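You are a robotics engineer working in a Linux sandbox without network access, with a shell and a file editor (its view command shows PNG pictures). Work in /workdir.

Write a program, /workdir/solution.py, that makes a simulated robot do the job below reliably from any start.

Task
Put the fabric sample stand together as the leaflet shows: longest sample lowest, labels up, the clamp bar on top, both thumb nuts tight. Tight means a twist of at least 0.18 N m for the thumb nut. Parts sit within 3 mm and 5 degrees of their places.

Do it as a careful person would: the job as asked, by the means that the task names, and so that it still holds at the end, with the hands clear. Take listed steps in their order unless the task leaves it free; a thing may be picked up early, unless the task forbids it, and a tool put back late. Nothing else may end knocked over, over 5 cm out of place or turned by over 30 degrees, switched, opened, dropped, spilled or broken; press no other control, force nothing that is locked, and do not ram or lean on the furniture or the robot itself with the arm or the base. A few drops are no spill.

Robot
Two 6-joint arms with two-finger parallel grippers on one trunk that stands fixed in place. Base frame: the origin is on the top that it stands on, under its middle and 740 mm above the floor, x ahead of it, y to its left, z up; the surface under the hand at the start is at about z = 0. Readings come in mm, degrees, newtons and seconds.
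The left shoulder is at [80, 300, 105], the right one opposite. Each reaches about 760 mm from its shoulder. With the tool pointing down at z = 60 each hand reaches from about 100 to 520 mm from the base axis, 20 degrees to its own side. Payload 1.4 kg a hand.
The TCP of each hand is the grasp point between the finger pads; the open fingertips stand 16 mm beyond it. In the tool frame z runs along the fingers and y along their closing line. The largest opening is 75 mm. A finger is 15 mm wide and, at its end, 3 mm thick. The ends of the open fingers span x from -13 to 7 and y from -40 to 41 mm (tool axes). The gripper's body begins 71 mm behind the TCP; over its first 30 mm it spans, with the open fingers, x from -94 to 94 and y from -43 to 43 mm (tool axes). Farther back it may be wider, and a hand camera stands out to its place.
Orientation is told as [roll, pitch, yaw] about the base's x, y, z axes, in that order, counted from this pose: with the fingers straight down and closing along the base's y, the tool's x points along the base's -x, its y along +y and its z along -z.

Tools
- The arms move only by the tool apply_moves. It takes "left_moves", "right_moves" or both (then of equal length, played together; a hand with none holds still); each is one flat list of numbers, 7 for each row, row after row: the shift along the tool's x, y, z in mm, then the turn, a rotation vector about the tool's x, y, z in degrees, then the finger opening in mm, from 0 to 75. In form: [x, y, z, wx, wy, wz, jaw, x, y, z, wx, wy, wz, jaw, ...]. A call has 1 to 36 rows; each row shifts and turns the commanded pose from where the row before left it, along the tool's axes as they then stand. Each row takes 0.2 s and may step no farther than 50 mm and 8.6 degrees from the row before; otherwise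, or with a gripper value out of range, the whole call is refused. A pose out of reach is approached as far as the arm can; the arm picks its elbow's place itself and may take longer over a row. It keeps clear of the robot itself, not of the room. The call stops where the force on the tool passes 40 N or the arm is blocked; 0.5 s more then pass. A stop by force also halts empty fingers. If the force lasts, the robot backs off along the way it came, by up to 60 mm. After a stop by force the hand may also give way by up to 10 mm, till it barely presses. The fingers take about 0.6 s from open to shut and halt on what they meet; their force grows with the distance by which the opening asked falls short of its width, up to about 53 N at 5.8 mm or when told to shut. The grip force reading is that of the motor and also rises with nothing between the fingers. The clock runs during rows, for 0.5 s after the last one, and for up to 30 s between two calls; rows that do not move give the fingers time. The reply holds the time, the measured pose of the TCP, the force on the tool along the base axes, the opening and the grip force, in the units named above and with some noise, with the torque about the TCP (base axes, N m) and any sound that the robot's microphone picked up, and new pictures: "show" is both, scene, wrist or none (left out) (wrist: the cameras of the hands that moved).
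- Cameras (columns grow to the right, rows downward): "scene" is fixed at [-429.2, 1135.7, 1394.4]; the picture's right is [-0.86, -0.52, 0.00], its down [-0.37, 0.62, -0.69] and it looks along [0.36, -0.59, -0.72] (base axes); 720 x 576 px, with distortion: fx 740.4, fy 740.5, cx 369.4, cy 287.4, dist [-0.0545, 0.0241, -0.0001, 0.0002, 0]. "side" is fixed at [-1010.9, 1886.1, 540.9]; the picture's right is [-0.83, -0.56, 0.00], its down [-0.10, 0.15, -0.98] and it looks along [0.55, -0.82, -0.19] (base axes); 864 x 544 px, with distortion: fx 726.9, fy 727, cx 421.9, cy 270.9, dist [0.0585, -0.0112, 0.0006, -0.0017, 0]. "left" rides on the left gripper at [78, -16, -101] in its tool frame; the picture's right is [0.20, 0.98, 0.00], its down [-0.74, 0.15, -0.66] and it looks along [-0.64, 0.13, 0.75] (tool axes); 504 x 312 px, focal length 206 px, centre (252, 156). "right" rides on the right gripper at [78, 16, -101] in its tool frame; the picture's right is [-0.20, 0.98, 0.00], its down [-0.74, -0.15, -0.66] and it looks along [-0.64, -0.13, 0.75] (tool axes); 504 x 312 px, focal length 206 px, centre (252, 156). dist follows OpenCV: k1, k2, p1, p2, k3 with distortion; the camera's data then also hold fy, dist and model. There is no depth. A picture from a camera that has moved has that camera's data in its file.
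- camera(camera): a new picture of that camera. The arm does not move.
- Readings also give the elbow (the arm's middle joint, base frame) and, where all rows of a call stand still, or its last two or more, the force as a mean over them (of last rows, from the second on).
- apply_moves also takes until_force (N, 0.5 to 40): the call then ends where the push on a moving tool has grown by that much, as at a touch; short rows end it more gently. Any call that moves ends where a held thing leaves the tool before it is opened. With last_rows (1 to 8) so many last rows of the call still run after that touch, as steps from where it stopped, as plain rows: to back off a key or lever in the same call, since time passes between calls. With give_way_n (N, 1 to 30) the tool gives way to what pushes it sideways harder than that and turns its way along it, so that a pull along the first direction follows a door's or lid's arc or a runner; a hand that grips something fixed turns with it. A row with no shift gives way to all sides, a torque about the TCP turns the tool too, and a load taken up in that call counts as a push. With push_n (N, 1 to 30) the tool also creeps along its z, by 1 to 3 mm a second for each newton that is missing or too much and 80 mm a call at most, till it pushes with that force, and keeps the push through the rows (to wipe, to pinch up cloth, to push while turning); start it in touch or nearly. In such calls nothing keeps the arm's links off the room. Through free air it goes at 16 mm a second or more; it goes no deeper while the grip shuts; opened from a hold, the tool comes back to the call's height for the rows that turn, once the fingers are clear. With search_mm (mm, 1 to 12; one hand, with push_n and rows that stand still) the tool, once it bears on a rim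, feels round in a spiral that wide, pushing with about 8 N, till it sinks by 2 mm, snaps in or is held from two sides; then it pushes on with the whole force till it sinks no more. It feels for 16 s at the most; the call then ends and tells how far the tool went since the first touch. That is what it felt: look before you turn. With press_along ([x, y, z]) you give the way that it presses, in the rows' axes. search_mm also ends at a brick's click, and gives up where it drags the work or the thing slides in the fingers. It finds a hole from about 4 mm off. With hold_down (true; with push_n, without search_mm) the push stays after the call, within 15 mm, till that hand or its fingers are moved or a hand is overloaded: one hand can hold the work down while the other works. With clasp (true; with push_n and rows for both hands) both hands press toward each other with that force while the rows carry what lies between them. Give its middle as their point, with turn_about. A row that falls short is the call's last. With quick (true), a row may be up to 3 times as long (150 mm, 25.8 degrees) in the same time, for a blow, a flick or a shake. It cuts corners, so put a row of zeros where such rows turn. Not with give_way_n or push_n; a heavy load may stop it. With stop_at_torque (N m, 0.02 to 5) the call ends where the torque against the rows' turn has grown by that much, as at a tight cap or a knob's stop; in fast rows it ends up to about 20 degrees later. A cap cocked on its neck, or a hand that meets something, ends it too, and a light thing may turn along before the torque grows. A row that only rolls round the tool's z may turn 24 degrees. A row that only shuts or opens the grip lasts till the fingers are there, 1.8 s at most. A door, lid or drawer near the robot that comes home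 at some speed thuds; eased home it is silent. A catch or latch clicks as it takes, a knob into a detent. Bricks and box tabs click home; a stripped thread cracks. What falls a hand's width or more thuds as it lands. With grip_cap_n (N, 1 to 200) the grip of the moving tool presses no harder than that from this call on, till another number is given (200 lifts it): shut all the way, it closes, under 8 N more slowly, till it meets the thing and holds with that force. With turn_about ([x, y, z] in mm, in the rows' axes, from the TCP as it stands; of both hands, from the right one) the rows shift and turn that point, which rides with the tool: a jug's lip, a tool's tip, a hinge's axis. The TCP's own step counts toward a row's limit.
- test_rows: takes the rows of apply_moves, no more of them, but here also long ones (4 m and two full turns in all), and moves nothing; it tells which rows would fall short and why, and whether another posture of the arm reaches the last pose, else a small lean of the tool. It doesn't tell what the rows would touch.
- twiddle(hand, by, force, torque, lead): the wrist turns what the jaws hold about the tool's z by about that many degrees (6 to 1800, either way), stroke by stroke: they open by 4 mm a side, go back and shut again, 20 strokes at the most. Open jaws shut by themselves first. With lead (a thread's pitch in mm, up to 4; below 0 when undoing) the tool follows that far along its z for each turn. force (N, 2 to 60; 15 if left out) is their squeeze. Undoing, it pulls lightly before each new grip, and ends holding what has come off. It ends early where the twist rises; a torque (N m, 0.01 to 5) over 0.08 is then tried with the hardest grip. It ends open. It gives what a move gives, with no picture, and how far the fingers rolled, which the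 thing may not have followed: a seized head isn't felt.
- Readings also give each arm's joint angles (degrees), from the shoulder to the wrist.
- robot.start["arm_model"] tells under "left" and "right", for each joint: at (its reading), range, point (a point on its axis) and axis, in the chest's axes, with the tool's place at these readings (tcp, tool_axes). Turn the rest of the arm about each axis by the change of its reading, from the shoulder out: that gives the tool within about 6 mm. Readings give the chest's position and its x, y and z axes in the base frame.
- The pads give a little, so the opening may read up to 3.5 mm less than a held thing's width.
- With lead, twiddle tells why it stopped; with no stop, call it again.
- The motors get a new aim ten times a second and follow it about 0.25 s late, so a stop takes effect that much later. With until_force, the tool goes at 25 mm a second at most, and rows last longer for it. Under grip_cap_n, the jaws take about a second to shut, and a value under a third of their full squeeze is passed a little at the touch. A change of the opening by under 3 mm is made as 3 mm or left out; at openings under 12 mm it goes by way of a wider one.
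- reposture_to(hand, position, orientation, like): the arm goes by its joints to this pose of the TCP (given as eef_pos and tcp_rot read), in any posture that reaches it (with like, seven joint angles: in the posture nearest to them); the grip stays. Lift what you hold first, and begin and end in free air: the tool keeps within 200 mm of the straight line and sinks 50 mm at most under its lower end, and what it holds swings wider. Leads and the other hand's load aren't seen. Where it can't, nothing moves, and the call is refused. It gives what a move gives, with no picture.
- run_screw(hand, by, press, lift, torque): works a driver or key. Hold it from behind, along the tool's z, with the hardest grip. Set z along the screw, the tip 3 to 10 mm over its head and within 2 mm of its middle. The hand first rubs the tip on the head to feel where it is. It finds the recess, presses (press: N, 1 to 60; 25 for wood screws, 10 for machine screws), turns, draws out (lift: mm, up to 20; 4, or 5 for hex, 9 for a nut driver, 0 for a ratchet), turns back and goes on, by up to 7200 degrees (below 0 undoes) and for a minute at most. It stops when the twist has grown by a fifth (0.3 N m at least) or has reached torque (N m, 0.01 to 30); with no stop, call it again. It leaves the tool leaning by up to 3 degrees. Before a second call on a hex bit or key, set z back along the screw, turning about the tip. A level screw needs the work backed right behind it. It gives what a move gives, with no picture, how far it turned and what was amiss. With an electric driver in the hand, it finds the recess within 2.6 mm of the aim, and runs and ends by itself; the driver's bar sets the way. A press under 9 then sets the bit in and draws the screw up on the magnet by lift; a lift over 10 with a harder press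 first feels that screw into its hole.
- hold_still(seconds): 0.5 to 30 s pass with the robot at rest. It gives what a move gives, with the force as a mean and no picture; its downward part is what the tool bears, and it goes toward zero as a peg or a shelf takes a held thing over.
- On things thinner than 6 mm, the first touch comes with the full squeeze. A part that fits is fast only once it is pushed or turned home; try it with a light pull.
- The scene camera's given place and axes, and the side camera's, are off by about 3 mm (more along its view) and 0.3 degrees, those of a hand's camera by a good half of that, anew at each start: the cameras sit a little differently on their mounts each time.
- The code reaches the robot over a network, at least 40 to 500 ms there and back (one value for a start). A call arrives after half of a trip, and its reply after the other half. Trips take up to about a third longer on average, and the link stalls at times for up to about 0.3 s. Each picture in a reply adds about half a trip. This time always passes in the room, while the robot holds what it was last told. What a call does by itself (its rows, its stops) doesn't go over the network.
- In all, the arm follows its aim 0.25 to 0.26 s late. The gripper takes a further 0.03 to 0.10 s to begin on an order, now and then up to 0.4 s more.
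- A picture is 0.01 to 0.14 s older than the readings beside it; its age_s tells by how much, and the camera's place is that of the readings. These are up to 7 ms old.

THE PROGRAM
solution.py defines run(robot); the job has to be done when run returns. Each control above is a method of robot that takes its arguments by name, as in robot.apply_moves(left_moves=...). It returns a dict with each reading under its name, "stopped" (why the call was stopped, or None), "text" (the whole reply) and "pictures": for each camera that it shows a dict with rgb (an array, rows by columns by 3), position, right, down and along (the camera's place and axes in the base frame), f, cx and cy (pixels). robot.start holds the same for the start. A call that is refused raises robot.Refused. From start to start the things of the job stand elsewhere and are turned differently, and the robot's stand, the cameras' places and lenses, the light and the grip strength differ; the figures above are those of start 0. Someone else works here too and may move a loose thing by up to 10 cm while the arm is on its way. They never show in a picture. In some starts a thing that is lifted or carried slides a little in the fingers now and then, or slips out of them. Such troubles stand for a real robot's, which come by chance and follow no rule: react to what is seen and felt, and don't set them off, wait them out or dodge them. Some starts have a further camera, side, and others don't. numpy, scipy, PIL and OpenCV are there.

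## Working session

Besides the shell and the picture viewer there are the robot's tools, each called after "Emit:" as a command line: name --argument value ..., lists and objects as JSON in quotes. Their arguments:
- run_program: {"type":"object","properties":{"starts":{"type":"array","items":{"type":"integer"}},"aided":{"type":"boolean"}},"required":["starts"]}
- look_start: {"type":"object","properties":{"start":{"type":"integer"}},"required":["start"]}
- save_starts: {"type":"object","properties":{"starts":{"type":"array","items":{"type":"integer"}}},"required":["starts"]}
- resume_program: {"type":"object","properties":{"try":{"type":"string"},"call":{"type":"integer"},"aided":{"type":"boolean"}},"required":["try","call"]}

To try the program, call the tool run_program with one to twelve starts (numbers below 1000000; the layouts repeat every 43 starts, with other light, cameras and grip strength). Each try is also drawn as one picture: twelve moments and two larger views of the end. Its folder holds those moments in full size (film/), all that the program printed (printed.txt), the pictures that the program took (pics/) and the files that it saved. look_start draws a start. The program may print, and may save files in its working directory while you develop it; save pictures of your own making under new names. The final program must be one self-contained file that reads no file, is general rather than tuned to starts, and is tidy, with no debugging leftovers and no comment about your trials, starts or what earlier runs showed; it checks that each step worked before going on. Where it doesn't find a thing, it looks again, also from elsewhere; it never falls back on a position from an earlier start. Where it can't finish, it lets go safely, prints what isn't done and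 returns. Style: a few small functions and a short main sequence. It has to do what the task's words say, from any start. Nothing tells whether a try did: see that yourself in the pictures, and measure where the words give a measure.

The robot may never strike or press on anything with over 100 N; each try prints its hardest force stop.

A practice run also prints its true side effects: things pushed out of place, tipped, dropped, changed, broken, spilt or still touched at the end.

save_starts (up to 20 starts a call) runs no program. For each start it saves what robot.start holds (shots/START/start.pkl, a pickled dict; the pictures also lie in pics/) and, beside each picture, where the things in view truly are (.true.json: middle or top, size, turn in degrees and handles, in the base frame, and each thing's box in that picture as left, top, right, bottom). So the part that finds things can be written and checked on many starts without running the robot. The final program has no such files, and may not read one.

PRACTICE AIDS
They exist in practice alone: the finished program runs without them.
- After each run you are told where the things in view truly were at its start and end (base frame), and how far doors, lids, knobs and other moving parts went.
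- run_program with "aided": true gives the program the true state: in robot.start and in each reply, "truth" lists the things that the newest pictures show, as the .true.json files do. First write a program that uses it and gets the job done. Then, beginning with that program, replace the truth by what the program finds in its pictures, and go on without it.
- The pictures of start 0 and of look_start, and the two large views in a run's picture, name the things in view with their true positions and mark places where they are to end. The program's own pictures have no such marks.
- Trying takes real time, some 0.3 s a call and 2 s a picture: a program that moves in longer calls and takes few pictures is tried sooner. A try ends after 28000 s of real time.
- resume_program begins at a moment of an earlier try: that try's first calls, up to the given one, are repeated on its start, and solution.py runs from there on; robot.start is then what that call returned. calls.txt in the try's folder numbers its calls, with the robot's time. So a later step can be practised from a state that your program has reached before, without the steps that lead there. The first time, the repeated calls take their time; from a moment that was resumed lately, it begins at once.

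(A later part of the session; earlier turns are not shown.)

```bash
cd /workdir; cat src/a_geom.py src/b_parts.py src/c_view.py src/d_map.py
```

```text
"""Put the fabric sample stand together.

The cameras feed one map that holds the places of the parts and the errors of the arms.
Each part is taken by a planned grasp, measured in the hand, and lowered onto the posts.
Lengths are in mm, angles in degrees, forces in newtons.
"""
from contextlib import suppress
from dataclasses import dataclass
from itertools import product

import cv2
import numpy as np
from numpy.linalg import inv, norm
from scipy.spatial.transform import Rotation

# ---------------------------------------------------------------- geometry and kinematics

DOWN = np.diag([-1.0, 1.0, -1.0])
UP = np.array([0.0, 0.0, 1.0])
BASES = {"left": np.array([60.0, 300.0]), "right": np.array([60.0, -300.0])}
OTHER = {"left": "right", "right": "left"}
SHOULDER_OUT, SHOULDER_HEIGHT = 20.0, 105.1
LINKS = np.array([264.0, 252.24, 74.0])
ELBOW_STRAIGHT = 13.77
WRIST_IN_TOOL = np.array([-44.0, 0.0, -166.3])
JOINT_LOW = np.array([-140.0, -80.0, 26.0, -85.0, -80.0, -111.0])
JOINT_HIGH = np.array([140.0, 110.0, 165.0, 83.5, 80.0, 111.0])
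JOINT_ENDS = np.array([147.0, 117.0, 174.0, 87.5, 87.5, 117.5])
LEVERS = np.array([7.5, 7.0, 5.5, 4.2, 3.0, 1.6])
SWING, SHOULDER, ROLL = np.eye(6)[[0, 1, 5]]
FOLDED = np.array([0.0, -18.0, 118.0, 62.0, 0.0, 0.0])
FINGERTIP = 16.0
TIP = np.array([[1, 0, 0, 0], [0, 1, 0, 0], [0, 0, 1, -FINGERTIP], [0, 0, 0, 1]])


def rot(vector):
    return cv2.Rodrigues(np.radians(np.asarray(vector, float)))[0]


def rotvec(matrix):
    return Rotation.from_matrix(matrix).as_rotvec(degrees=True)


def unit(angle):
    return np.array([np.cos(np.radians(angle)), np.sin(np.radians(angle)), 0.0])


def heading(vector):
    return np.degrees(np.arctan2(vector[..., 1], vector[..., 0]))


def wrap(angle):
    return (angle + 180) % 360 - 180


def pose(position=(0, 0, 0), turn=np.eye(3)):
    matrix = np.eye(4)
    matrix[:3, :3], matrix[:3, 3] = turn, position
    return matrix


def planar(x, y, yaw, z=0.0):
    return pose((x, y, z), rot((0, 0, yaw)))


def raised(poses, height):
    return pose((0, 0, height)) @ poses


def nudged(frame, twist):
    """The frame shifted by twist[:3] and turned about its own origin by twist[3:]."""
    return pose(frame[:3, 3] + twist[:3], rot(twist[3:]) @ frame[:3, :3])


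def twist_between(start, end):
    return np.r_[end[:3, 3] - start[:3, 3], rotvec(end[:3, :3] @ start[:3, :3].T)]


def apply(frames, points):
    return np.asarray(points, float) @ np.swapaxes(frames[..., :3, :3], -1, -2) + frames[..., None, :3, 3]


def arm_points(side, joints):
    """Shoulder, elbow, wrist pitch joint and wrist middle for joints of shape (..., 6)."""
    pitch = np.radians(np.cumsum(joints[..., 1:4], -1) - [0, ELBOW_STRAIGHT, 0])
    zero = np.zeros_like(pitch[..., :1])
    out = SHOULDER_OUT + np.concatenate([zero, np.cumsum(LINKS * np.sin(pitch), -1)], -1)
    up = SHOULDER_HEIGHT + np.concatenate([zero, np.cumsum(LINKS * np.cos(pitch), -1)], -1)
    swing = np.radians(joints[..., :1])
    return np.stack([BASES[side][0] + out * np.cos(swing), BASES[side][1] + out * np.sin(swing), up], -1)


def forward(side, joints):
    """Tool poses for joints (swing, shoulder, elbow, wrist pitch, wrist yaw, roll)."""
    joints = np.asarray(joints, float)
    flat = joints.reshape(-1, 6)
    wrist = np.c_[flat[:, 1:4].sum(1) - 180, flat[:, 4:]]
    turn = Rotation.from_rotvec(flat[:, :1] * UP, degrees=True) * Rotation.from_euler("YXZ", wrist, degrees=True)
    poses = np.tile(np.eye(4), (len(flat), 1, 1))
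    poses[:, :3, :3] = turn.as_matrix() @ DOWN
    poses[:, :3, 3] = arm_points(side, flat)[:, 3] - poses[:, :3, :3] @ WRIST_IN_TOOL
    return poses.reshape(joints.shape[:-1] + (4, 4))


def inverse(side, poses):
    """Joints for tool poses; the elbow comes out straight where a pose is too far away."""
    wrist = poses[..., :3, 3] + poses[..., :3, :3] @ WRIST_IN_TOOL
    offset = wrist[..., :2] - BASES[side]
    swing = np.arctan2(offset[..., 1], offset[..., 0])
    turn = poses[..., :3, :3] @ DOWN
    cos, sin = np.cos(swing)[..., None], np.sin(swing)[..., None]
    along, across = cos * turn[..., 0, :] + sin * turn[..., 1, :], cos * turn[..., 1, :] - sin * turn[..., 0, :]
    pitch = np.arctan2(along[..., 2], turn[..., 2, 2])
    yaw, roll = -np.arcsin(np.clip(across[..., 2], -1, 1)), np.arctan2(across[..., 0], across[..., 1])
    out = norm(offset, axis=-1) - SHOULDER_OUT + LINKS[2] * np.sin(pitch)
    up = wrist[..., 2] - SHOULDER_HEIGHT + LINKS[2] * np.cos(pitch)
    bend = np.arccos(np.clip((out**2 + up**2 - LINKS[0]**2 - LINKS[1]**2) / (2 * LINKS[0] * LINKS[1]), -1, 1))
    shoulder = np.arctan2(out, up) - np.arctan2(LINKS[1] * np.sin(bend), LINKS[0] + LINKS[1] * np.cos(bend))
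    elbow = bend + np.radians(ELBOW_STRAIGHT)
    return np.degrees(np.stack([swing, shoulder, elbow, pitch + np.pi - shoulder - elbow, yaw, roll], -1))


def read_pose(reply, side):
    turn = Rotation.from_euler("xyz", reply[side + "_tcp_rot"], degrees=True).as_matrix()
    return pose(reply[side + "_eef_pos"], turn @ DOWN)


def tool_pose(position, yaw=0.0, lean=0.0):
    """Fingers down, closing across the direction yaw, with their tips swung ahead by lean."""
    return pose(position, rot((0, 0, yaw)) @ rot((0, -lean, 0)) @ DOWN)


def sensitivity(function, at, step=0.05):
    """Columns: the twist of the frame function(at) for a unit change of each entry of at."""
    frame = function(at)
    return np.array([twist_between(frame, function(at + step * one)) / step for one in np.eye(len(at))]).T
# ---------------------------------------------------------------- the parts

HOLE_FROM_END, HOLE_SPACING, LABEL_FROM_END = 22.0, 58.0, 8.0
NUT_LEAD_IN, NUT_CHAMFER = 6.5, 1.0
POSTS = np.array([[42.0, 0.0, 98.0], [100.0, 0.0, 98.0]])


@dataclass(eq=False)
class Part:
    """A part of the stand. Its frame lies in the middle of its underside, x toward its holes."""
    name: str
    kind: str
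    size: tuple
    colour: tuple
    where: str = "lost"
    fallen: bool = False
    axis: tuple = (0.0, 0.0, 1.0)
    slot: slice = None
    tried: tuple = ()
    tight: bool = False

    @property
    def done(self):
        return self.where == "stand" and (self.tight or self.kind != "nut")

    @property
    def faint(self):
        """Whether the part is nearly as pale as the table and its label."""
        return min(self.colour) > 0.8

    @property
    def holes(self):
        far = self.size[0] / 2 - HOLE_FROM_END
        holes = np.array([[far - HOLE_SPACING, 0, self.size[2]], [far, 0, self.size[2]]])
        return holes if self.kind in ("sample", "bar") else holes[:0]

    @property
    def open_holes(self):
        return self.holes[:0] if self.where == "stand" else self.holes

    def outline(self, step=6.0):
        """Points around the underside and their outward normals."""
        half = np.array([*self.size[:2], 0]) / 2
        if self.kind == "nut":
            normals = np.array([unit(angle) for angle in range(0, 360, 12)])
            return normals * (half - NUT_CHAMFER), normals
        points, normals = [], []
        for angle in range(0, 360, 90):
            normal, tangent = unit(angle), unit(angle + 90)
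            reach = abs(tangent @ half) - 4
            for along in np.linspace(-reach, reach, int(2 * reach / step) + 2):
                points.append(normal * half + tangent * along)
                normals.append(normal)
        return np.array(points), np.array(normals)


def kit():
    """The foot and the parts in the leaflet's order, with their colours as parts of the table's."""
    return [
        Part("foot", "foot", (280, 95.4, 19.2), (0.35, 0.36, 0.385)),
        Part("navy sample", "sample", (250, 50, 8), (0.30, 0.35, 0.51)),
        Part("teal sample", "sample", (229, 50, 8), (0.30, 0.60, 0.68)),
        Part("green sample", "sample", (208, 50, 8), (0.50, 0.60, 0.42)),
        Part("yellow sample", "sample", (187, 50, 8), (1.02, 0.89, 0.29)),
        Part("red sample", "sample", (166, 50, 8), (0.87, 0.43, 0.365)),
        Part("beige sample", "sample", (145, 50, 8), (0.97, 0.93, 0.87)),
        Part("grey sample", "sample", (124, 50, 8), (0.67, 0.675, 0.74)),
        Part("clamp bar", "bar", (102, 50, 10), (0.50, 0.37, 0.31)),
        Part("first thumb nut", "nut", (26.6, 26.6, 16.6), (0.80, 0.63, 0.30)),
        Part("second thumb nut", "nut", (26.6, 26.6, 16.6), (0.80, 0.63, 0.30)),
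    ]
# ---------------------------------------------------------------- pictures

GAMMA = 2.0
FINGER = np.array([[x, y, 18] for x in (8, -14) for y in (-1, 5)]
                  + [[x, y, -50] for x in (9, -32) for y in (-1, 28)]
                  + [[x, y, -72] for x in (9, -50) for y in (-1, 28)], float)
CROSS = np.array([[0, 0], [3, 0], [-3, 0], [0, 3], [0, -3]])
PALM = np.array(list(product((9, -94), (-46, 46), (-69, -100))), float)


def camera_frame(picture):
    left, _, right = np.linalg.svd(np.array([picture["right"], picture["down"], picture["along"]]).T)
    return pose(picture["position"], left @ right)


class View:
    """A picture with its camera and, for each pixel, the depth up to which nothing is known to cover it."""

    def __init__(self, name, picture):
        self.name, self.picture = name, picture
        self.camera = camera_frame(picture)
        self.image = cv2.GaussianBlur((picture["rgb"].astype(np.float32) / 255)**GAMMA, (0, 0), 0.7)
        self.free = np.full(self.image.shape[:2], 1e4, np.float32)
        self.readings = self.slack = self.tool = self.by_errors = None

    def project(self, points):
        """Pixels and depths of points."""
        local = (points - self.camera[:3, 3]) @ self.camera[:3, :3]
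        depth = local[..., 2]
        flat = local[..., :2] / np.maximum(depth, 1.0)[..., None]
        lens = self.picture
        if lens.get("dist") is not None:
            k1, k2, p1, p2, k3 = lens["dist"]
            square = np.minimum((flat**2).sum(-1, keepdims=True), 2.0)
            flat = flat * (1 + square * (k1 + square * (k2 + square * k3)) + 2 * (flat @ [[p2], [p1]])) + square * [p2, p1]
        return flat * [lens["f"], lens.get("fy") or lens["f"]] + [lens["cx"] - 0.5, lens["cy"] - 0.5], depth

    def cover(self, points):
        """Mask the hull of points."""
        pixels, depth = self.project(points)
        if (depth > 10).sum() > 2:
            hull = cv2.convexHull(np.int32(np.clip(pixels[depth > 10], -5000, 5000).round()))
            self.free = np.minimum(self.free, cv2.fillConvexPoly(self.free.copy(), hull, depth.min() - 5))

    def cover_balls(self, balls):
        for pixel, depth, radius in zip(*self.project(balls[:, :3]), balls[:, 3]):
            if depth > radius + 20 and norm(pixel) < 5000:
                disc = np.int32(pixel).tolist(), int(self.picture["f"] * radius / depth)
                self.free = np.minimum(self.free, cv2.circle(self.free.copy(), *disc, depth - radius, -1))

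    def sample(self, pixels, image=None):
        grid = np.clip(pixels, -1e4, 1e4).astype(np.float32).reshape(len(pixels), -1, 2)
        image, method = (self.image, cv2.INTER_LINEAR) if image is None else (image, cv2.INTER_NEAREST)
        values = cv2.remap(image, grid, None, method, borderMode=cv2.BORDER_CONSTANT)
        return values.reshape(pixels.shape[:-1] + image.shape[2:])

    def shows(self, points, blockers=()):
        """Which points are in the picture and hidden neither by the robot nor by blockers."""
        pixels, depth = self.project(points)
        free = cv2.erode(self.free, np.ones((5, 5)), borderValue=0)
        seen = (depth > 30) & (self.sample(pixels, free) > depth)
        for size, frame in blockers:
            seen &= ~crosses_box(self.camera[:3, 3], points, size, frame)
        return seen

    def pull(self, points, directions):
        """How the pixels of points move along image directions for each mm that the points move."""
        local = (points - self.camera[:3, 3]) @ self.camera[:3, :3]
        depth = local[:, 2:]
        gradient = np.c_[directions, -(directions * local[:, :2]).sum(1, keepdims=True) / depth]
        return (gradient * self.picture["f"] / depth) @ self.camera[:3, :3].T


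def crosses_box(eye, points, size, frame, margin=2.0):
    start, ends = apply(inv(frame), [eye])[0], apply(inv(frame), points)
    high = np.array([size[0] / 2, size[1] / 2, size[2]]) + margin
    low = np.array([-high[0], -high[1], 0])
    rays = ends - start + 1e-9
    first, second = (low - start) / rays, (high - start) / rays
    enter, leave = np.minimum(first, second).max(-1), np.maximum(first, second).min(-1)
    return (enter < leave) & (enter < 1) & (leave > 0)


def tint(light):
    """Brightness and two hues, scaled so that shade counts for little."""
    red, green, blue = np.moveaxis(light**(1 / GAMMA), -1, 0)
    grey = (red + green + blue) / 3 + 0.03
    return np.stack([np.log(grey) / 3, (red - green) / grey, (blue - green) / grey], -1)


def face_tint(view, part, frame, blockers):
    """The tint of the part's upper face, or None where too little of it is in view."""
    points = apply(frame, part.outline()[0] * 0.6 + UP * part.size[2])
    points = points[view.shows(points, blockers)]
    return np.median(tint(view.sample(view.project(points)[0])), 0) if len(points) > 3 else None


def visible_edges(view, part, frame, blockers):
    """Points on the part's edges, their outward normals, and the sign of the step in brightness there."""
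    points, normals = part.outline()
    points, normals = apply(frame, points), normals @ frame[:3, :3].T
    facing = ((view.camera[:3, 3] - points) * normals).sum(1) > 0
    top = points + frame[:3, 2] * part.size[2]
    shaded = facing & (part.kind != "nut") & (frame[2, 3] < 12)
    use_top = ~facing | (part.kind != "nut")
    use_bottom = facing if part.kind == "nut" else shaded & (part.kind != "foot")
    name_plate = (normals @ frame[:3, 0] < -0.5) & (part.kind == "foot")
    signs = np.r_[-1.0 * (shaded & ~name_plate)[use_top], shaded[use_bottom]]
    points, normals = np.r_[top[use_top], points[use_bottom]], np.r_[normals[use_top], normals[use_bottom]]
    seen = view.shows(points, blockers)
    return points[seen], normals[seen], signs[seen]


def match_edges(view, part, frame, blockers, radius):
    """Edge points, the image normals there, how far along them the picture has each edge (or nan), how clearly."""
    points, outward, signs = visible_edges(view, part, frame, blockers)
    if len(points) == 0:
        return points, np.zeros((0, 2)), np.zeros(0), np.zeros(0)
    pixels, depth = view.project(points)
    along = view.project(points + np.cross(frame[:3, 2], outward))[0] - pixels
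    along /= norm(along, axis=1, keepdims=True) + 1e-9
    across = along[:, ::-1] * [-1, 1]
    across *= np.sign(((view.project(points + outward)[0] - pixels) * across).sum(1))[:, None]
    steps = np.arange(-radius - 3, radius + 3.1, 0.5)
    spread = np.arange(-1, 2) * (0.5 if part.kind == "nut" else 1.5)
    grid = pixels[:, None, None] + steps[:, None, None] * across[:, None, None] + spread[:, None] * along[:, None, None]
< truncated lines 334-377 >
..._edges(view, part, frame, blockers, radius)
    points, across, misfit, weight = (column[~np.isnan(matches[2])] for column in matches)
    for expected, found in match_holes(view, part, frame, blockers, 6.0) if holes else ():
        points, across = np.r_[points, [expected] * 2], np.r_[across, np.eye(2)]
        misfit = np.r_[misfit, view.project(found)[0] - view.project(expected)[0]]
        weight = np.r_[weight, 15.0, 15.0]
    weight = weight / (1 + (misfit / max(0.5, radius / 3))**2)
    return points, view.pull(points, across), misfit, weight


def twist_rows(points, pull, origin):
    """How misfits answer to a twist of the points about origin."""
    return np.c_[pull, np.radians(np.cross(points - origin, pull))]


def support(view, part, frame, blockers):
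    """How many edge points of the part should be seen, and which share of them the picture confirms."""
    found = np.abs(match_edges(view, part, frame, blockers, 3)[2]) < 1.3
    count = (found | (visible_edges(view, part, frame, blockers)[2] >= 0)).sum()
    return count, found.sum() / max(count, 1)


def agreement(view, part, frames, blockers):
    """For each frame: how many of the part's ends, holes and label the view bears out, less twice those it denies."""
    face, end = face_tint(view, part, frames[len(frames) // 2], blockers), part.size[0] / 2
    if face is None or part.kind == "nut":
        return np.zeros(len(frames))
    marks = [[[(side * (end + 8), y), (side * (end - 5), y)] for y in (14, 19)] for side in (-1, 1)]
    marks += [[[(x, 0), (x + step, 0)] for step in (-12, 12)] for x in part.open_holes[:, 0]]
    marks += [[[(LABEL_FROM_END - end, y), (20 - end, y)] for y in (-12, 2)]] * (part.kind == "sample")
    spots = np.array([[*(mark + CROSS), beside] for mark, beside in np.reshape(marks, (-1, 2, 2))])
    points = apply(frames, np.insert(spots.reshape(-1, 2), 2, part.size[2], axis=1))
    tints = tint(view.sample(view.project(points)[0])).reshape(len(frames), len(spots), -1, 3)
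    own, off_face = tint(np.array(part.colour)**GAMMA), (tints[:, :, -1] - face) * [0.6, 1, 1]
    contrast, first_hole, label = tints - tints[:, :, -1:], 4, 4 + 2 * len(part.open_holes)
    ray = view.camera[:3, 3] - frames[len(frames) // 2, :3, 3]
    blur = 1 + 0.04 * norm(ray)**3 / (view.picture["f"]**2 * abs(ray[2]) + 1)
    holes = contrast[:, first_hole:label, :, 0]
    contrast = np.c_[norm(contrast[:, :first_hole, 0], axis=-1) / (0.025 + 0.1 * norm(own)),
                     np.maximum(-holes, holes / 2).max(2) * blur / 0.06, contrast[:, label:, :, 0].max(2) / 0.03]
    stands_out = 1 - 1 / (1 + contrast**3)
    on_face = 1 / (1 + (norm(off_face, axis=-1) / (norm(off_face + own * [0.6, 1, 1], axis=-1) + 1e-6))**4)
    votes = (2 * np.minimum(stands_out, on_face) - 1) * view.shows(points, blockers).reshape(tints.shape[:3]).all(2)
    votes[:, label:] = np.maximum(votes[:, label:], -0.3 if part.faint else -1)
    return np.minimum(votes, 2 * votes).sum(1) / 2


def shown(view, part, frame, blockers):
    """Whether the view bears out the part at frame, rather than end for end with its holes in the same places."""
    rival = frame @ planar(part.holes[:, 0].sum(), 0, 180) if part.kind == "sample" and part.where != "stand" else frame
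    other, own = agreement(view, part, np.array([rival, frame]), blockers)
    return support(view, part, frame, blockers)[1] > 0.5 and own > max(-0.7, other - 1)
# ---------------------------------------------------------------- the map

JOINT_ERROR = np.array([0.6, 0.7, 1.0, 2.5, 2.0, 3.0])
JOINT_DRIFT = np.array([0.08, 0.08, 0.12, 0.12, 0.12, 0.12])
BACKLASH = np.array([0.135, 0.04, 0.02, 0.03, 0.12, 0.13])
STAND_ERROR = np.array([3.0, 3.0, 4.0, 0.4, 0.7, 0.2])
BACKLASH_ERROR = np.array([0.05, 0.02, 0.02, 0.03, 0.06, 0.06])
MOUNT_ERROR = np.array([2.0, 2.0, 2.0, 0.3, 0.3, 0.3])
SCENE_ERROR = np.array([4.0, 4.0, 4.0, 0.3, 0.3, 0.3])
SCALE_ERROR = np.full(6, 0.6)
REST_JOINTS = np.array([0.0, 25.0, 73.5, 81.5, 0.0, 0.0])
GRIP_ERROR = np.array([1.3, 0.8, 1.0, 0.7, 0.7, 1.5])
SLIP_ERROR = np.array([4.0, 0.5, 2.0, 1.0, 4.0, 1.0])
FIND_ERROR = np.array([8.0, 8.0, 12.0, 3.0, 3.0, 4.0])
FALL_ERROR = np.array([12.0, 12.0, 12.0, 8.0, 8.0, 6.0])


class World:
    """A Kalman filter over the places of the parts and the errors of arms and cameras."""

    def __init__(self, start):
        self.parts = kit()
        self.foot = self.parts[0]
        self.mounts = {side: inv(read_pose(start, side)) @ camera_frame(start["pictures"][side]) for side in BASES}
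        self.postures = {side: inverse(side, read_pose(start, side)) for side in BASES}
        self.last_joints, self.parked = dict(self.postures), dict.fromkeys(BASES, FOLDED)
        self.bench = self.leaflet = None
        arm_error = np.r_[JOINT_ERROR, JOINT_DRIFT, SCALE_ERROR, BACKLASH_ERROR, STAND_ERROR, MOUNT_ERROR]
        spreads = [arm_error, arm_error, SCENE_ERROR] + [np.full(6, 0.01)] * len(self.parts)
        ends = np.cumsum([len(spread) for spread in spreads])
        slots = [slice(end - len(spread), end) for end, spread in zip(ends, spreads)]
        self.slots = dict(zip(("left", "right", "scene"), slots))
        for part, slot in zip(self.parts, slots[3:]):
            part.slot = slot
        self.state, self.covariance = np.zeros(ends[-1]), np.diag(np.concatenate(spreads)**2)

    def frame(self, part):
        state = self.state[part.slot]
        frame = pose(state[:3], rot(state[3:] * [1, 1, 0]) @ rot(state[3:] * UP))
        return self.frame(self.foot) @ frame if part.where == "stand" else frame

    def height(self, part):
        return self.state[part.slot][2]

    def place(self, part, frame, where="table", spread=15.0):
        """Forget what was known of the part's place and start afresh; only a fallen part may lie raised or askew."""
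        if where == "stand":
            frame, part.fallen = inv(self.frame(self.foot)) @ frame, False
        tilt = np.cross(UP, frame[:3, 2]) * part.fallen
        tilt *= np.degrees(np.arcsin(norm(tilt))) / (norm(tilt) + 1e-9)
        height = frame[2, 3] if part.fallen or where == "stand" else 0.0
        self.state[part.slot] = *frame[:2, 3], height, *tilt[:2], heading((rot(-tilt) @ frame[:3, :3])[:, 0])
        self.covariance[part.slot], self.covariance[:, part.slot] = 0, 0
        loose = [20, 8, 8] if part.fallen else [0.01] * 3
        self.covariance[part.slot, part.slot] = np.diag([spread, spread, *loose, min(spread / 2, 10)])**2
        part.where = where

    def on(self, *places):
        return [part for part in self.parts if part.where in places]

    @property
    def top(self):
        """The uppermost flat part of the stand."""
        return [self.foot, *(part for part in self.on("stand") if part.kind != "nut")][-1]

    def blockers(self, but):
        """The sizes and frames of the things that may hide this part."""
        return [(part.size, self.frame(part)) for part in self.on("table", "stand")
                if part is not but and (but.where != "stand" or self.height(part) > self.height(but))]

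    def joint_error(self, side, readings, slack, errors=None):
        """How far the links stand from their motors; slack runs from -1 to 1 through the gears' play."""
        offset, drift, scale, backlash = (self.state[self.slots[side]] if errors is None else errors)[:24].reshape(4, 6)
        return offset + drift + scale * (readings - REST_JOINTS) / 100 - (BACKLASH + backlash) * slack

    def stand(self, side, errors=None):
        """The shift and tilt of an arm's base; the readings are zeroed so that they hold at rest."""
        errors, base = self.state[self.slots[side]] if errors is None else errors, pose((*BASES[side], 0))
        read, true = forward(side, [REST_JOINTS, REST_JOINTS + errors[:6]])[:, :3, 3]
        return pose(read - true) @ nudged(base, errors[24:30]) @ inv(base)

    def camera(self, view, errors):
        if view.name not in BASES:
            return nudged(camera_frame(view.picture), errors)
        joints = view.readings + self.joint_error(view.name, view.readings, view.slack, errors)
        tool = self.stand(view.name, errors) @ forward(view.name, joints)
        return tool @ nudged(self.mounts[view.name], errors[30:])

    def aim_view(self, view):
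        errors = self.state[self.slots[view.name]]
        view.camera = self.camera(view, errors)
        if view.name in BASES:
            view.tool = view.camera @ inv(nudged(self.mounts[view.name], errors[30:]))

    def age(self, side, joints):
        """Let the part of an arm's error that hangs on its posture fade with the way it has gone."""
        keep = np.exp(-0.05 - norm(joints - self.last_joints[side]) / 60)
        drift = np.arange(6, 12) + self.slots[side].start
        self.state[drift] *= keep
        self.covariance[drift] *= keep
        self.covariance[:, drift] *= keep
        self.covariance[drift, drift] += (1 - keep**2) * JOINT_DRIFT**2
        self.last_joints[side] = joints

    def rows(self, view, part, points, pull):
        """How the pixels of these points of the part answer to the state."""
        rows = np.zeros((len(points), len(self.state)))
        rows[:, self.slots[view.name]] = -twist_rows(points, pull, view.camera[:3, 3]) @ view.by_errors
        rows[:, part.slot] = twist_rows(points, pull, self.frame(part)[:3, 3])
        if part.where == "stand":
            foot = self.frame(self.foot)
            rows[:, part.slot] = rows[:, part.slot] @ np.kron(np.eye(2), foot[:3, :3])
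            rows[:, self.foot.slot] = twist_rows(points, pull, foot[:3, 3])
        return rows

    def spot_rows(self, view, part, spots):
        """How the pixels of these spots, given in the part's frame, answer to the state."""
        points = apply(self.frame(part), spots).repeat(2, axis=0)
        return self.rows(view, part, points, view.pull(points, np.tile(np.eye(2), (len(spots), 1))))

    def doubt(self, view, part):
        """By how many pixels the part may stand off its expected place in the view."""
        rows = self.spot_rows(view, part, spots_in_view(view, part, self.frame(part)))
        return np.sqrt((rows @ self.covariance * rows).sum() / 4)

    def sight(self, view, part, frame):
        """Take in that the part shows at frame; if the map can't explain that, the part has been moved."""
        spots = spots_in_view(view, part, frame)
        for _ in range(3):
            rows = self.spot_rows(view, part, spots)
            misfit = (view.project(apply(frame, spots))[0] - view.project(apply(self.frame(part), spots))[0]).ravel()
            weights = inv(rows @ self.covariance @ rows.T + 3.0**2 * np.eye(8))
            if part.where == "table" and misfit @ weights @ misfit < 25:
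                gain = self.covariance @ rows.T @ weights
                self.state += gain @ misfit
                self.covariance -= gain @ rows @ self.covariance
                break
            self.place(part, frame, spread=60.0)
        self.aim_view(view)

    def absorb(self, view, parts):
        """Fit the state to the edges of these parts in the view."""
        prior, information = self.state.copy(), inv(self.covariance)
        widest = 2.5 * max(self.doubt(view, part) for part in parts)
        for radius in [wide for wide in (16, 12, 8) if wide < widest] + [6, 4, 3, 2, 2]:
            total, push = information.copy(), information @ (prior - self.state)
            for part in parts:
                points, pull, misfit, weight = measure(view, part, self.frame(part), self.blockers(part), radius)
                rows = self.rows(view, part, points, pull)
                far = np.maximum(1.0, norm(points - view.camera[:3, 3], axis=1) / 280)
                weighted = rows.T * weight / (max(1.0, radius / 2) * far)**2
                total, push = total + weighted @ rows, push + weighted @ misfit
            self.state += np.linalg.solve(total, push)
            self.aim_view(view)
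        self.covariance = inv(total)

    def confirm(self, view, parts):
        """Fit the state to those of the parts that the view shows where the map has them, and return these."""
        while parts:
            before = self.state.copy(), self.covariance.copy()
            self.absorb(view, parts)
            kept = [part for part in parts if shown(view, part, self.frame(part), self.blockers(part))]
            if kept == parts:
                break
            self.state, self.covariance = before
            self.aim_view(view)
            parts = kept
        return parts

    def in_view(self, view):
        """The parts on the table and on top of the stack that should show well, the best marked first."""
        parts = self.on("table") + [self.top] * (self.foot.where == "table")
        ranges = {part: norm(self.frame(part)[:3, 3] - view.camera[:3, 3]) for part in parts}
        near = [part for part in ranges if view.name == "scene" or ranges[part] < 520]
        return [part for part in sorted(near, key=lambda part: (part.kind != "sample", ranges[part]))
                if len(visible_edges(view, part, self.frame(part), self.blockers(part))[0]) > 12]

    def view(self, name, picture, opening=0.0, slack=0.0):
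        """The picture with the best known place of its camera and with the gripper masked."""
        view = View(name, picture)
        if name in BASES:
            view.readings, view.slack = inverse(name, view.camera @ inv(self.mounts[name])), slack
            view.camera = self.mounts[name]
            finger = FINGER + [0, opening / 2, 0]
            for hull in (finger, finger * [1, -1, 1], PALM):
                view.cover(hull)
            self.age(name, view.readings)
        view.by_errors = sensitivity(lambda errors: self.camera(view, errors), self.state[self.slots[name]])
        self.aim_view(view)
        return view


def spots_in_view(view, part, frame):
    """Four spots around the part's face, in its frame, spread over as much of it as the picture holds."""
    rim = part.outline()[0] + UP * part.size[2]
    seen = view.shows(apply(frame, rim))
    rim = rim[seen] if seen.sum() > 3 else rim
    return rim[(np.arange(1, 8, 2) * len(rim)) // 8]


def fit_frame(view, part, frame, pivot, spread, radii, blockers=(), holes=True):
    """The part's frame that suits its edges and holes in the view; spread tells how far off it may be about pivot."""
    axes, origin, moved = np.kron(np.eye(2), pivot[:3, :3]), pivot[:3, 3], np.zeros(6)
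    information = axes @ np.diag(spread**-2.0) @ axes.T
    for radius in radii:
        points, pull, misfit, weight = measure(view, part, frame, blockers, radius, holes)
        rows = twist_rows(points, pull, origin)
        weighted = rows.T * weight / max(1.0, radius / 2)**2
        change = np.linalg.solve(information + weighted @ rows, weighted @ misfit - information @ moved)
        frame, moved = nudged(pose(origin), change) @ pose(-origin) @ frame, moved + change
    return frame
```

```bash
cd /workdir; sed -n 125,172p src/c_view.py; cat src/e_plan.py
```

```text
    spread = np.arange(-1, 2) * (0.5 if part.kind == "nut" else 1.5)
    grid = pixels[:, None, None] + steps[:, None, None] * across[:, None, None] + spread[:, None] * along[:, None, None]
    light, free = view.sample(grid).mean(2), view.sample(grid[:, :, 1], view.free) > depth[:, None]
    inner, outer, steps = light[:, :-8], light[:, 8:], steps[4:-4]
    slope = (light[:, 5:-3] - light[:, 3:-5]) * 255 / GAMMA
    strength = np.where(signs[:, None] == 0, norm(slope, axis=2), signs[:, None] * slope.sum(2) / np.sqrt(3))
    gain = ((inner + outer).mean(2) / 2 + 0.003)**(1 / GAMMA - 1) * free[:, 3:-5] * free[:, 5:-3]
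    contrast = np.maximum(strength * gain, 0)
    appeal = contrast / (contrast + 12) * np.exp(-0.5 * (steps / radius)**2)
    face = face_tint(view, part, frame, blockers)
    if face is not None:
        scale = [0, 0.5, 0.5] if part.kind == "nut" else 1
        inside, outside = (norm((tint(side) - face) * scale, axis=2) for side in (inner, outer))
        appeal /= 1 + np.where(signs[:, None] > 0, 0, inside / (0.06 + 0.25 * outside))**2
    appeal[:, 1:-1] *= (strength[:, 1:-1] >= strength[:, :-2]) & (strength[:, 1:-1] >= strength[:, 2:])
    each, peak = np.arange(len(points)), 1 + np.argmax(appeal[:, 1:-1], 1)
    before, best, after = (strength[each, peak + k] for k in (-1, 0, 1))
    offset = steps[peak] + 0.25 * (before - after) / np.minimum(before - 2 * best + after, -1e-6)
    clear = appeal[each, peak]
    return points, across, np.where(clear > 0.1, offset, np.nan), clear / 0.7


def match_holes(view, part, frame, blockers, radius=3.0):
    """For each hole in view: its middle and where the picture has a ring of edges, in the plane of the part's face."""
    steps = np.arange(-14, 14.1, 0.5)
    flat = np.stack(np.meshgrid(steps, steps, [0]), -1)[:, :, 0]
    rim, found = norm(flat, axis=-1), []
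    ring = (np.exp(2j * np.radians(heading(flat)) - ((rim - 5) / 3)**4))[12:-12, 12:-12]
    for hole in part.open_holes:
        points = apply(frame, hole + flat)
        if not view.shows(points[rim < 9], blockers).all():
            continue
        down, right = np.gradient(cv2.GaussianBlur(view.sample(view.project(points)[0])**(1 / GAMMA), (0, 0), 1), axis=(0, 1))
        size = norm(right + 1j * down, axis=-1)
        edges = ((right + 1j * down)**2).sum(-1) / (size**2 + (0.003 + 0.8 * np.percentile(size[rim < 9], 90))**2)
        score = (cv2.filter2D(edges.real, -1, ring.real) + cv2.filter2D(edges.imag, -1, ring.imag)) * (rim < 7)
        weight = np.maximum(score - 0.8 * score.max(), 0)
        middle = (flat * weight[..., None]).sum((0, 1)) / (weight.sum() + 1e-9)
        if norm(middle) < radius and score.max() > 0.095 * abs(ring).sum():
            found.append(apply(frame, [hole, hole + middle]))
    return found


def measure(view, part, frame, blockers, radius, holes=True):
    """Misfits in pixels between the picture and the part at frame, with the points and their pull."""
    matches = match_edges(view, part, frame, blockers, radius)
    points, across, misfit, weight = (column[~np.isnan(matches[2])] for column in matches)
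    for expected, found in match_holes(view, part, frame, blockers, 6.0) if holes else ():
# ---------------------------------------------------------------- room to move

ROOM, CRUISE = 30.0, 140.0
BASE_SIZE = (92, 230, 64)
LEAFLET_TILT, LEAFLET_SIZE = 29.0, (420.0, 303.0)
FINGER_BALLS = np.array([[-10, 1.5, 14, 2], [5, 1.5, 14, 2], [-10, 4, 2, 5], [2, 4, 2, 5], [-14, 8, -18, 9],
                         [0, 8, -18, 9], [-22, 14, -45, 15], [-2, 14, -45, 15], [-48, 16, -55, 17],
                         [-78, 18, -64, 15]], float)
BODY_BALLS = np.array([[x, y, -86, 15] for x in (-78, -45, -12) for y in (-48, -16, 16, 48)]
                      + [[78, y, -101, 20] for y in (-16, 16)]
                      + [[35, 0, -105, 15], [-44, 0, -130, 38], [-44, 0, -175, 42]], float)
TABLE_SIZE, WALL_BEHIND, WALL_RIGHT = (860.0, 1200.0), 415.0, 595.0
WHOLE_HAND = np.array([[0, 0, -25, 52], [-44, 0, -100, 70], [65, 0, -101, 36], [-44, 0, -175, 45]], float)
POLE_BALLS = np.array([[0, 0, 0, 64], [0, 0, 35, 60], [0, 0, 85, 42], [-160, 0, 600, 40], [-165, 0, 680, 45]]
                      + [[-0.37 * rise, 0, 110 + rise, 30] for rise in range(0, 460, 40)]
                      + [[-100, y, 660, 55] for y in (-45, 0, 45)], float)


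def placed(frames, balls):
    """Balls (x, y, z, radius) carried by frames."""
    middles = apply(frames, balls[:, :3])
    return np.concatenate([middles, np.broadcast_to(balls[:, 3:], middles.shape[:-1] + (1,))], -1)


def part_balls(part):
    rim = part.outline(step=14)[0]
    points = np.r_[rim * (1 - part.size[2] / np.array(part.size)), rim[:len(rim) // 2] * [1, 0, 0]]
    return np.c_[points + UP * part.size[2] / 2, np.full(len(points), part.size[2] / 2)]


def hand_balls(jaw):
    finger = FINGER_BALLS + [0, jaw / 2, 0, 0]
    return np.r_[finger, finger * [1, -1, 1, 1], BODY_BALLS]


def link_balls(side, joints):
    """Balls over the elbow, the forearm and the wrist's motor."""
    points = arm_points(side, joints)
    shares = np.array([[0, 1, 0, 0], [0, 0.7, 0.3, 0], [0, 0.35, 0.65, 0], [0, 0, 1, 0]])
    forearm = points[..., 2, :] - points[..., 1, :]
    motor = points[..., 3, :] + 60 * forearm / norm(forearm, axis=-1, keepdims=True)
    middles = np.concatenate([shares @ points, motor[..., None, :]], -2)
    radii = np.broadcast_to([[65.0], [65], [50], [42], [45]], middles.shape[:-1] + (1,))
    return np.concatenate([middles, radii], -1)


def arm_balls(side, joints, carried):
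    return np.concatenate([placed(forward(side, joints), carried), link_balls(side, joints)], -2)


def whole_arm(side, joints):
    shoulder, elbow = arm_points(side, joints)[:2]
    return np.r_[np.linspace([*shoulder, 56], [*elbow, 38], 7), arm_balls(side, joints, WHOLE_HAND)]


def box(size, frame):
    """An obstacle: the frame of its middle, its half sizes, and a radius that rounds it."""
    return frame @ pose(UP * size[2] / 2), np.array(size) / 2, 0.0


def table(sunk=0.0):
    return box((4000, 4000, 200), pose((0, 0, -200 - sunk)))


def balls_as_obstacles(balls):
    return [(pose(ball[:3]), np.zeros(3), ball[3]) for ball in balls]


def board(leaflet):
    """The size and frame of the leaflet's board, from the frame of its lower edge."""
    return (4, *LEAFLET_SIZE), leaflet @ pose(turn=rot((0, LEAFLET_TILT, 0)))


def trunk():
    return balls_as_obstacles(POLE_BALLS + [0, 0, 0, 9]) + [box(BASE_SIZE, pose((*base, 0))) for base in BASES.values()]


def limbs(side, postures):
    """What an arm can meet of itself and of the other arm."""
    own_shoulder = [[*BASES[side], 100, 80], [*BASES[side], 170, 45]]
    return balls_as_obstacles(np.r_[own_shoulder, whole_arm(OTHER[side], postures[OTHER[side]])])


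def fixtures(world):
    """The robot's trunk and, once they are known, the walls, the posts and the leaflet."""
    things = trunk()
    if world.bench is not None:
        things += [box((200, 4000, 2000), world.bench @ pose((WALL_BEHIND + 100, 0, -100))),
                   box((4000, 200, 2000), world.bench @ pose((0, -WALL_RIGHT - 100, -100)))]
        things += [box((7, 7, z), world.frame(world.foot) @ pose((x, y, 0))) for x, y, z in POSTS]
    if world.leaflet is not None:
        things += [box(*board(world.leaflet)), box((190, LEAFLET_SIZE[0], 4), world.leaflet @ pose((93, 0, 0)))]
    return things


def obstacles(world, side=None, but=(), postures=None):
    """What the arm on this side has to keep clear of, with the other arm parked or as postures has it."""
    things = fixtures(world) + (limbs(side, postures or world.parked) if side else [])
    return things + [box(part.size, world.frame(part)) for part in world.on("table", "stand") if part not in but]


def clearance(balls, things):
    """The least gap between each set of balls and the obstacles, up to ROOM."""
    middles, gap = balls[..., :3].reshape(-1, 3), np.full(balls[..., 0].size, np.inf)
    for frame, half, radius in things:
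        reach = np.abs(frame[:3, :3]) @ half + radius + balls[..., 3].max() + ROOM
        near = np.flatnonzero(np.abs(middles[:, 0] - frame[0, 3]) < reach[0])
        near = near[(np.abs(middles[near, 1:] - frame[1:3, 3]) < reach[1:]).all(1)]
        beyond = np.abs((middles[near] - frame[:3, 3]) @ frame[:3, :3]) - half
        gap[near] = np.minimum(gap[near], norm(np.maximum(beyond, 0), axis=1) + np.minimum(beyond.max(1), 0) - radius)
    return np.minimum((gap.reshape(balls.shape[:-1]) - balls[..., 3]).min(-1), ROOM)


def parking(world, side):
    """Joints that hold an idle arm folded and swung as far outward as the walls allow."""
    options = FOLDED + np.sign(BASES[side][1]) * np.outer(range(50, -1, -10), SWING)
    return options[clearance(placed(forward(side, options), WHOLE_HAND), fixtures(world)).argmax()]


def strain(joints):
    """A cost that grows toward the ends of the joints' ranges and with a straight elbow."""
    margin = np.minimum(joints - JOINT_LOW, JOINT_HIGH - joints)
    cost = (np.maximum(0, 1 - margin / [15, 15, 40, 10, 15, 15])**2).sum(-1) + (joints[..., 5] / 200)**2
    return np.where(margin.min(-1) < 0, np.inf, cost)


def rate(side, tools, jaw=None, things=(), rise=20.0):
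    """The cost of coming down to these tool poses; endless where one is out of reach or blocked."""
    joints = inverse(side, tools)
    cost = strain(joints) + strain(inverse(side, raised(tools, rise))) / 2
    within = np.isfinite(cost)
    if things and within.any():
        gap = clearance(arm_balls(side, joints[within], hand_balls(jaw)), things)
        cost[within] += np.where(gap < 1, np.inf, 3 * np.maximum(0, 1 - gap / 12)**2)
    return cost


def crowding(world, side, tools, jaw):
    """A cost for poses near the robot's own body, which it keeps clear of by the readings of its motors."""
    joints = inverse(side, inv(world.stand(side)) @ tools)
    balls = arm_balls(side, joints - world.joint_error(side, joints, 0), hand_balls(jaw))
    gap = clearance(balls, trunk() + limbs(side, world.parked))
    return np.where(gap < -3, np.inf, 2 * np.maximum(0, 1 - gap / 15)**2)


def lifted(side, joints, height):
    """Joints with the tool that much higher: straight up as far as is easy, the rest by the shoulder."""
    tool = forward(side, joints)
    rises = np.linspace(0, height, 9)
    straight = inverse(side, np.array([raised(tool, rise) for rise in rises]))
    best = np.argmin(strain(straight) - rises / 60)
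    lever = norm(tool[:2, 3] - BASES[side]) - SHOULDER_OUT
    return (straight[best] if best else joints) - SHOULDER * np.degrees((height - rises[best]) / lever)


def route(world, side, start, goal, carried):
    """Joint values that lead from start to goal with the most room, or None."""
    things = obstacles(world, side, postures=world.postures) + [table()]
    leave, arrive = (lifted(side, joints, max(0, CRUISE - forward(side, joints)[2, 3])) for joints in (start, goal))
    paths = [[start, goal], [start, leave, arrive, goal]]
    for reach, (height, lean) in product((200, 290, 380), ((160, 12), (230, 30))):
        hub = inverse(side, tool_pose((*(BASES[side] + [reach, 0]), height), 0, lean))
        first, second = (np.r_[end[0], hub[1:5], end[5]] for end in (start, goal))
        paths += [[start, leave, (first + second) / 2, arrive, goal], [start, leave, first, second, arrive, goal],
                  [start, leave, first, np.r_[first[:5], 0], np.r_[second[:5], 0], second, arrive, goal]]
    costs = []
    for path in paths:
        joints = np.concatenate([np.linspace(here, there, int(norm((there - here) * LEVERS) / 20) + 2)
                                 for here, there in zip(path, path[1:])])
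        gap = clearance(arm_balls(side, joints, carried), things)
        blocked = gap.min() < min(3, gap[0] - 2, gap[-1] - 2)
        costs.append(np.inf if blocked else len(joints) + (20 * (1 - gap / ROOM)**2 + 200 * (1 - gap / ROOM)**5).sum())
        if gap.min() >= min(gap[0], gap[-1]) - 1 and (gap < ROOM).sum() < 8:
            return path[1:]
    return paths[np.argmin(costs)][1:] if np.isfinite(min(costs)) else None


# ---------------------------------------------------------------- grasps and plans

LEANS = (-16, -8, 0, 8, 15, 20, 24, 28, 33, 38)


@dataclass
class Plan:
    """Which arm takes a part how, and whether it mounts it, lays it down, drags it or turns it over."""
    cost: float
    action: str
    side: str
    grasp: np.ndarray
    target: np.ndarray


def opening(part):
    return part.size[1] + 18


def grasps(part):
    """Tool poses in the part's frame, with their costs for carrying it and for mounting it."""
    if part.kind == "nut":
        yaws, leans = np.array(list(product(range(0, 360, 15), LEANS))).T
        tools = [tool_pose(unit(yaw) * lean / 20, yaw, lean) for yaw, lean in zip(yaws, leans)]
        return np.array(tools) @ TIP, 0 * leans, ((leans - 12) / 25)**2
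    reach = part.size[0] / 2 - 12
    alongs = np.linspace(-reach, reach, int(reach / 6) + 1)
    yaws, alongs, leans = np.array(list(product((0, 180), alongs, LEANS))).T
    tools = [tool_pose((along, 0, 0), yaw, lean) for yaw, along, lean in zip(yaws, alongs, leans)]
    past_hole = alongs * np.cos(np.radians(yaws)) - part.holes[0, 0]
    mounting = (past_hole / 45)**2 + ((leans - 18) / 20)**2
    return np.array(tools) @ TIP, (alongs / 70)**2 + (leans / 60)**2, mounting


def seats(world, part):
    """The frames that are right for the part on the stand, in the foot's frame."""
    mounted = world.on("stand")
    if part.kind == "nut":
        post = POSTS[-1 - sum(other.kind == "nut" for other in mounted)]
        return np.array([planar(*post[:2], yaw, post[2] - NUT_LEAD_IN) for yaw in range(0, 360, 15)])
    height = world.foot.size[2] + 0.6 + sum(other.size[2] for other in mounted)
    along = POSTS[1, 0] - part.holes[1, 0]
    return np.array([planar(along, 0, yaw, height) for yaw in ((0, 180) if part.kind == "bar" else (0,))])


def mounting_costs(world, part, side, tools):
    """For each grasp the cost of mounting the part with it, and the seat that suits it best."""
    frames = seats(world, part)
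    things = obstacles(world, side, but=[part, world.foot] + world.on("stand"))
    seated = world.frame(world.foot) @ frames[:, None] @ tools
    over_posts = raised(seated, POSTS[0, 2] + 15 - frames[0, 2, 3])
    cost = 2 * rate(side, over_posts, rise=8)
    if part.kind != "nut":
        cost += rate(side, seated, opening(part), things, rise=0) / 2
    return cost.min(0), frames[cost.argmin(0)]


def free_spots(world, part):
    """Frames on the table where the part would lie clear of everything."""
    yaws = range(0, 360, 20) if part.kind != "nut" else (0,)
    spots = np.array([planar(*spot) for spot in product(range(140, 520, 25), range(-475, 500, 25), yaws)])
    corners = apply(spots, np.array(list(product((-0.5, 0.5), (-0.5, 0.5), (0,)))) * part.size)
    on_table = (np.abs(apply(inv(world.bench), corners)[..., :2]) < np.array(TABLE_SIZE) / 2 - 50).all((1, 2))
    spots, things = spots[on_table & (corners[..., 0].min(-1) > 60)], obstacles(world, but=[part])
    if world.foot.where == "lost":
        things.append(box(np.add(world.foot.size, [150, 150, 0]), world.frame(world.foot)))
    spots = spots[clearance(placed(spots, np.array([[0, 0, 4, part.size[1] / 2]])), things) > 10]
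    return spots[clearance(placed(spots, part_balls(part)), things) > 14]


def transfers(world, part, tools, pick, mount):
    """Plans that lay the part on a free spot from which it can be mounted."""
    spots, things = free_spots(world, part), {side: obstacles(world, side, but=[part]) for side in BASES}

    def cheapest(costs, check_room):
        best = {side: np.argsort(costs[side])[:14] for side in BASES}
        totals = np.hstack([costs[side][best[side]] + rate(side, spots[:, None] @ tools[best[side]], opening(part),
                                                           things[side] if check_room else ()) for side in BASES])
        choices = [(side, tools[index]) for side in BASES for index in best[side]]
        return totals.min(1), [choices[k] for k in totals.argmin(1)]

    if len(spots):
        spots = spots[np.argsort(cheapest(pick, False)[0] + np.minimum(cheapest(mount, False)[0], 20))[:250]]
        (laying, choices), taking = cheapest(pick, True), cheapest(mount, True)[0]
        for spot, cost, choice in zip(spots, 2.5 + laying + np.minimum(taking, 20), choices):
            yield Plan(cost, "lay", *choice, spot)


def drags(world, part):
    """Plans that press the shut fingers on a flat part and draw it toward an arm; a flat hand grips it poorly."""
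    frame, balls, rim = world.frame(part), part_balls(part), part.outline(step=30)[0]
    spots = [(spot, risk) for inset, risk in ((14, 0), (7, 1))
             for spot in rim * (1 - np.array([2, 2, 0]) * inset / part.size)]
    leans, rolls = np.array(list(product((15, 25, 35, 42, 54), (0, -90, 90, -105, 105)))).T
    hands = np.array([tool_pose((0, 0, 0), 0, lean) @ planar(-5 * (roll == 0), 0, roll) @ TIP
                      for lean, roll in zip(leans, rolls)])
    for side, (spot, risk) in product(BASES, spots):
        point = apply(frame, [spot + UP * part.size[2]])[0]
        things, outward = obstacles(world, side, but=[part]), point - [*BASES[side], point[2]]
        tools = pose(point, rot(UP * heading(outward))) @ hands
        cost = rate(side, tools, 0, things + [table()], rise=0) + crowding(world, side, tools, 0)
        cost += reluctance(part, tools) + risk + leans / 100 + 8 * (leans > 45)
        least_gap = min(8, clearance(placed(frame, balls), things) - 1)
        for veer in (0, -20, 20) if np.isfinite(cost.min()) else ():
            for way in np.arange(30, norm(outward) - 380, 30):
                shift = pose(-way * unit(heading(outward) + veer))
                if clearance(placed(shift @ frame, balls), things) < least_gap:
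                    break
                total = cost + rate(side, shift @ tools, 0, things + [table()]) + abs(veer) / 40
                yield Plan(9 + total.min() + (norm(outward) - way - 380) / 40, "drag", side,
                           inv(frame) @ tools[total.argmin()], shift @ frame)


def turnings(world, nut):
    """Plans that grip a nut in any way that the room allows and set it down as nearly upright as the wrist can."""
    yaws, leans, cants = np.array(list(product(range(0, 360, 15), range(-42, 43, 14), (0, -12, 12, -24, 24)))).T
    hands = np.array([tool_pose((0, 0, 0), yaw, lean) @ pose(turn=rot((cant, 0, 0))) @ raised(TIP, 3)
                      for yaw, lean, cant in zip(yaws, leans, cants)])
    frame, level, jaw = world.frame(nut), hands[cants == 0], opening(nut)
    picks = pose(frame[:3, 3] + UP * nut.size[2] / 2) @ hands
    lays = raised(free_spots(world, nut)[::7, None], 14) @ level
    ahead, across, along = (nut.axis @ picks[:, :3, :3]).T
    upright = (np.outer(ahead, level[:, 2, 0]) + np.outer(along, level[:, 2, 2])) / np.hypot(ahead, along)[:, None]
    landing = np.interp(upright, np.cos(np.radians([115, 108, 90, 70, 55, 48, 20])), [99, 14, 10, 12, 99, 3, 0])
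    for side in BASES:
        things = obstacles(world, side, [nut])
        pick = rate(side, picks, jaw, things + [table(5)]) + crowding(world, side, picks, jaw)
        pick += reluctance(nut, picks) + (across / 0.3)**4 + (cants / 30)**2
        lay = rate(side, lays, jaw, things + [table(5)]) + norm(lays[..., :2, 3] - [300, 0], axis=-1) / 200
        total = pick[:, None] + lay.min(0) + landing
        first, second = np.unravel_index(total.argmin(), total.shape)
        yield Plan(9 + total.min(), "turn", side, inv(frame) @ picks[first], lays[lay[:, second].argmin(), second])


def reluctance(part, tools):
    """A cost for tool poses like those that have been tried on the part in vain."""
    return sum(2 * np.exp(-(norm(tools[:, :3, 3] - tried[:3, 3], axis=1) / 25)**2
                          - (norm(tools[:, :3, :3] - tried[:3, :3], axis=(1, 2)) / 0.6)**2) for tried in part.tried)


def plan_for(world, part):
    """The best plan that mounts the part or brings it nearer to that, or None."""
    tools, carrying, mounting = grasps(part)
    picks, plans, pick, mount = world.frame(part) @ tools, [], {}, {}
    for side in BASES:
        things = obstacles(world, side, [part]) + [table(12)]
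        pick[side] = rate(side, raised(picks, 3 * part.fallen), opening(part), things) + 99 * (part.axis[2] < 0.93)
        pick[side] += carrying + reluctance(part, picks) + crowding(world, side, picks, opening(part))
        cost, seat = mounting_costs(world, part, side, tools)
        total, mount[side] = pick[side] + cost + mounting, carrying + cost + mounting
        plans.append(Plan(total.min(), "mount", side, tools[total.argmin()], seat[total.argmin()]))
    if min(plan.cost for plan in plans) > 3.5:
        plans += transfers(world, part, tools, pick, mount)
    if min(plan.cost for plan in plans) > 9:
        plans += turnings(world, part) if part.kind == "nut" else drags(world, part) if world.height(part) < 14 else ()
    best = min(plans, key=lambda plan: plan.cost)
    return best if best.cost < 99 else None
```

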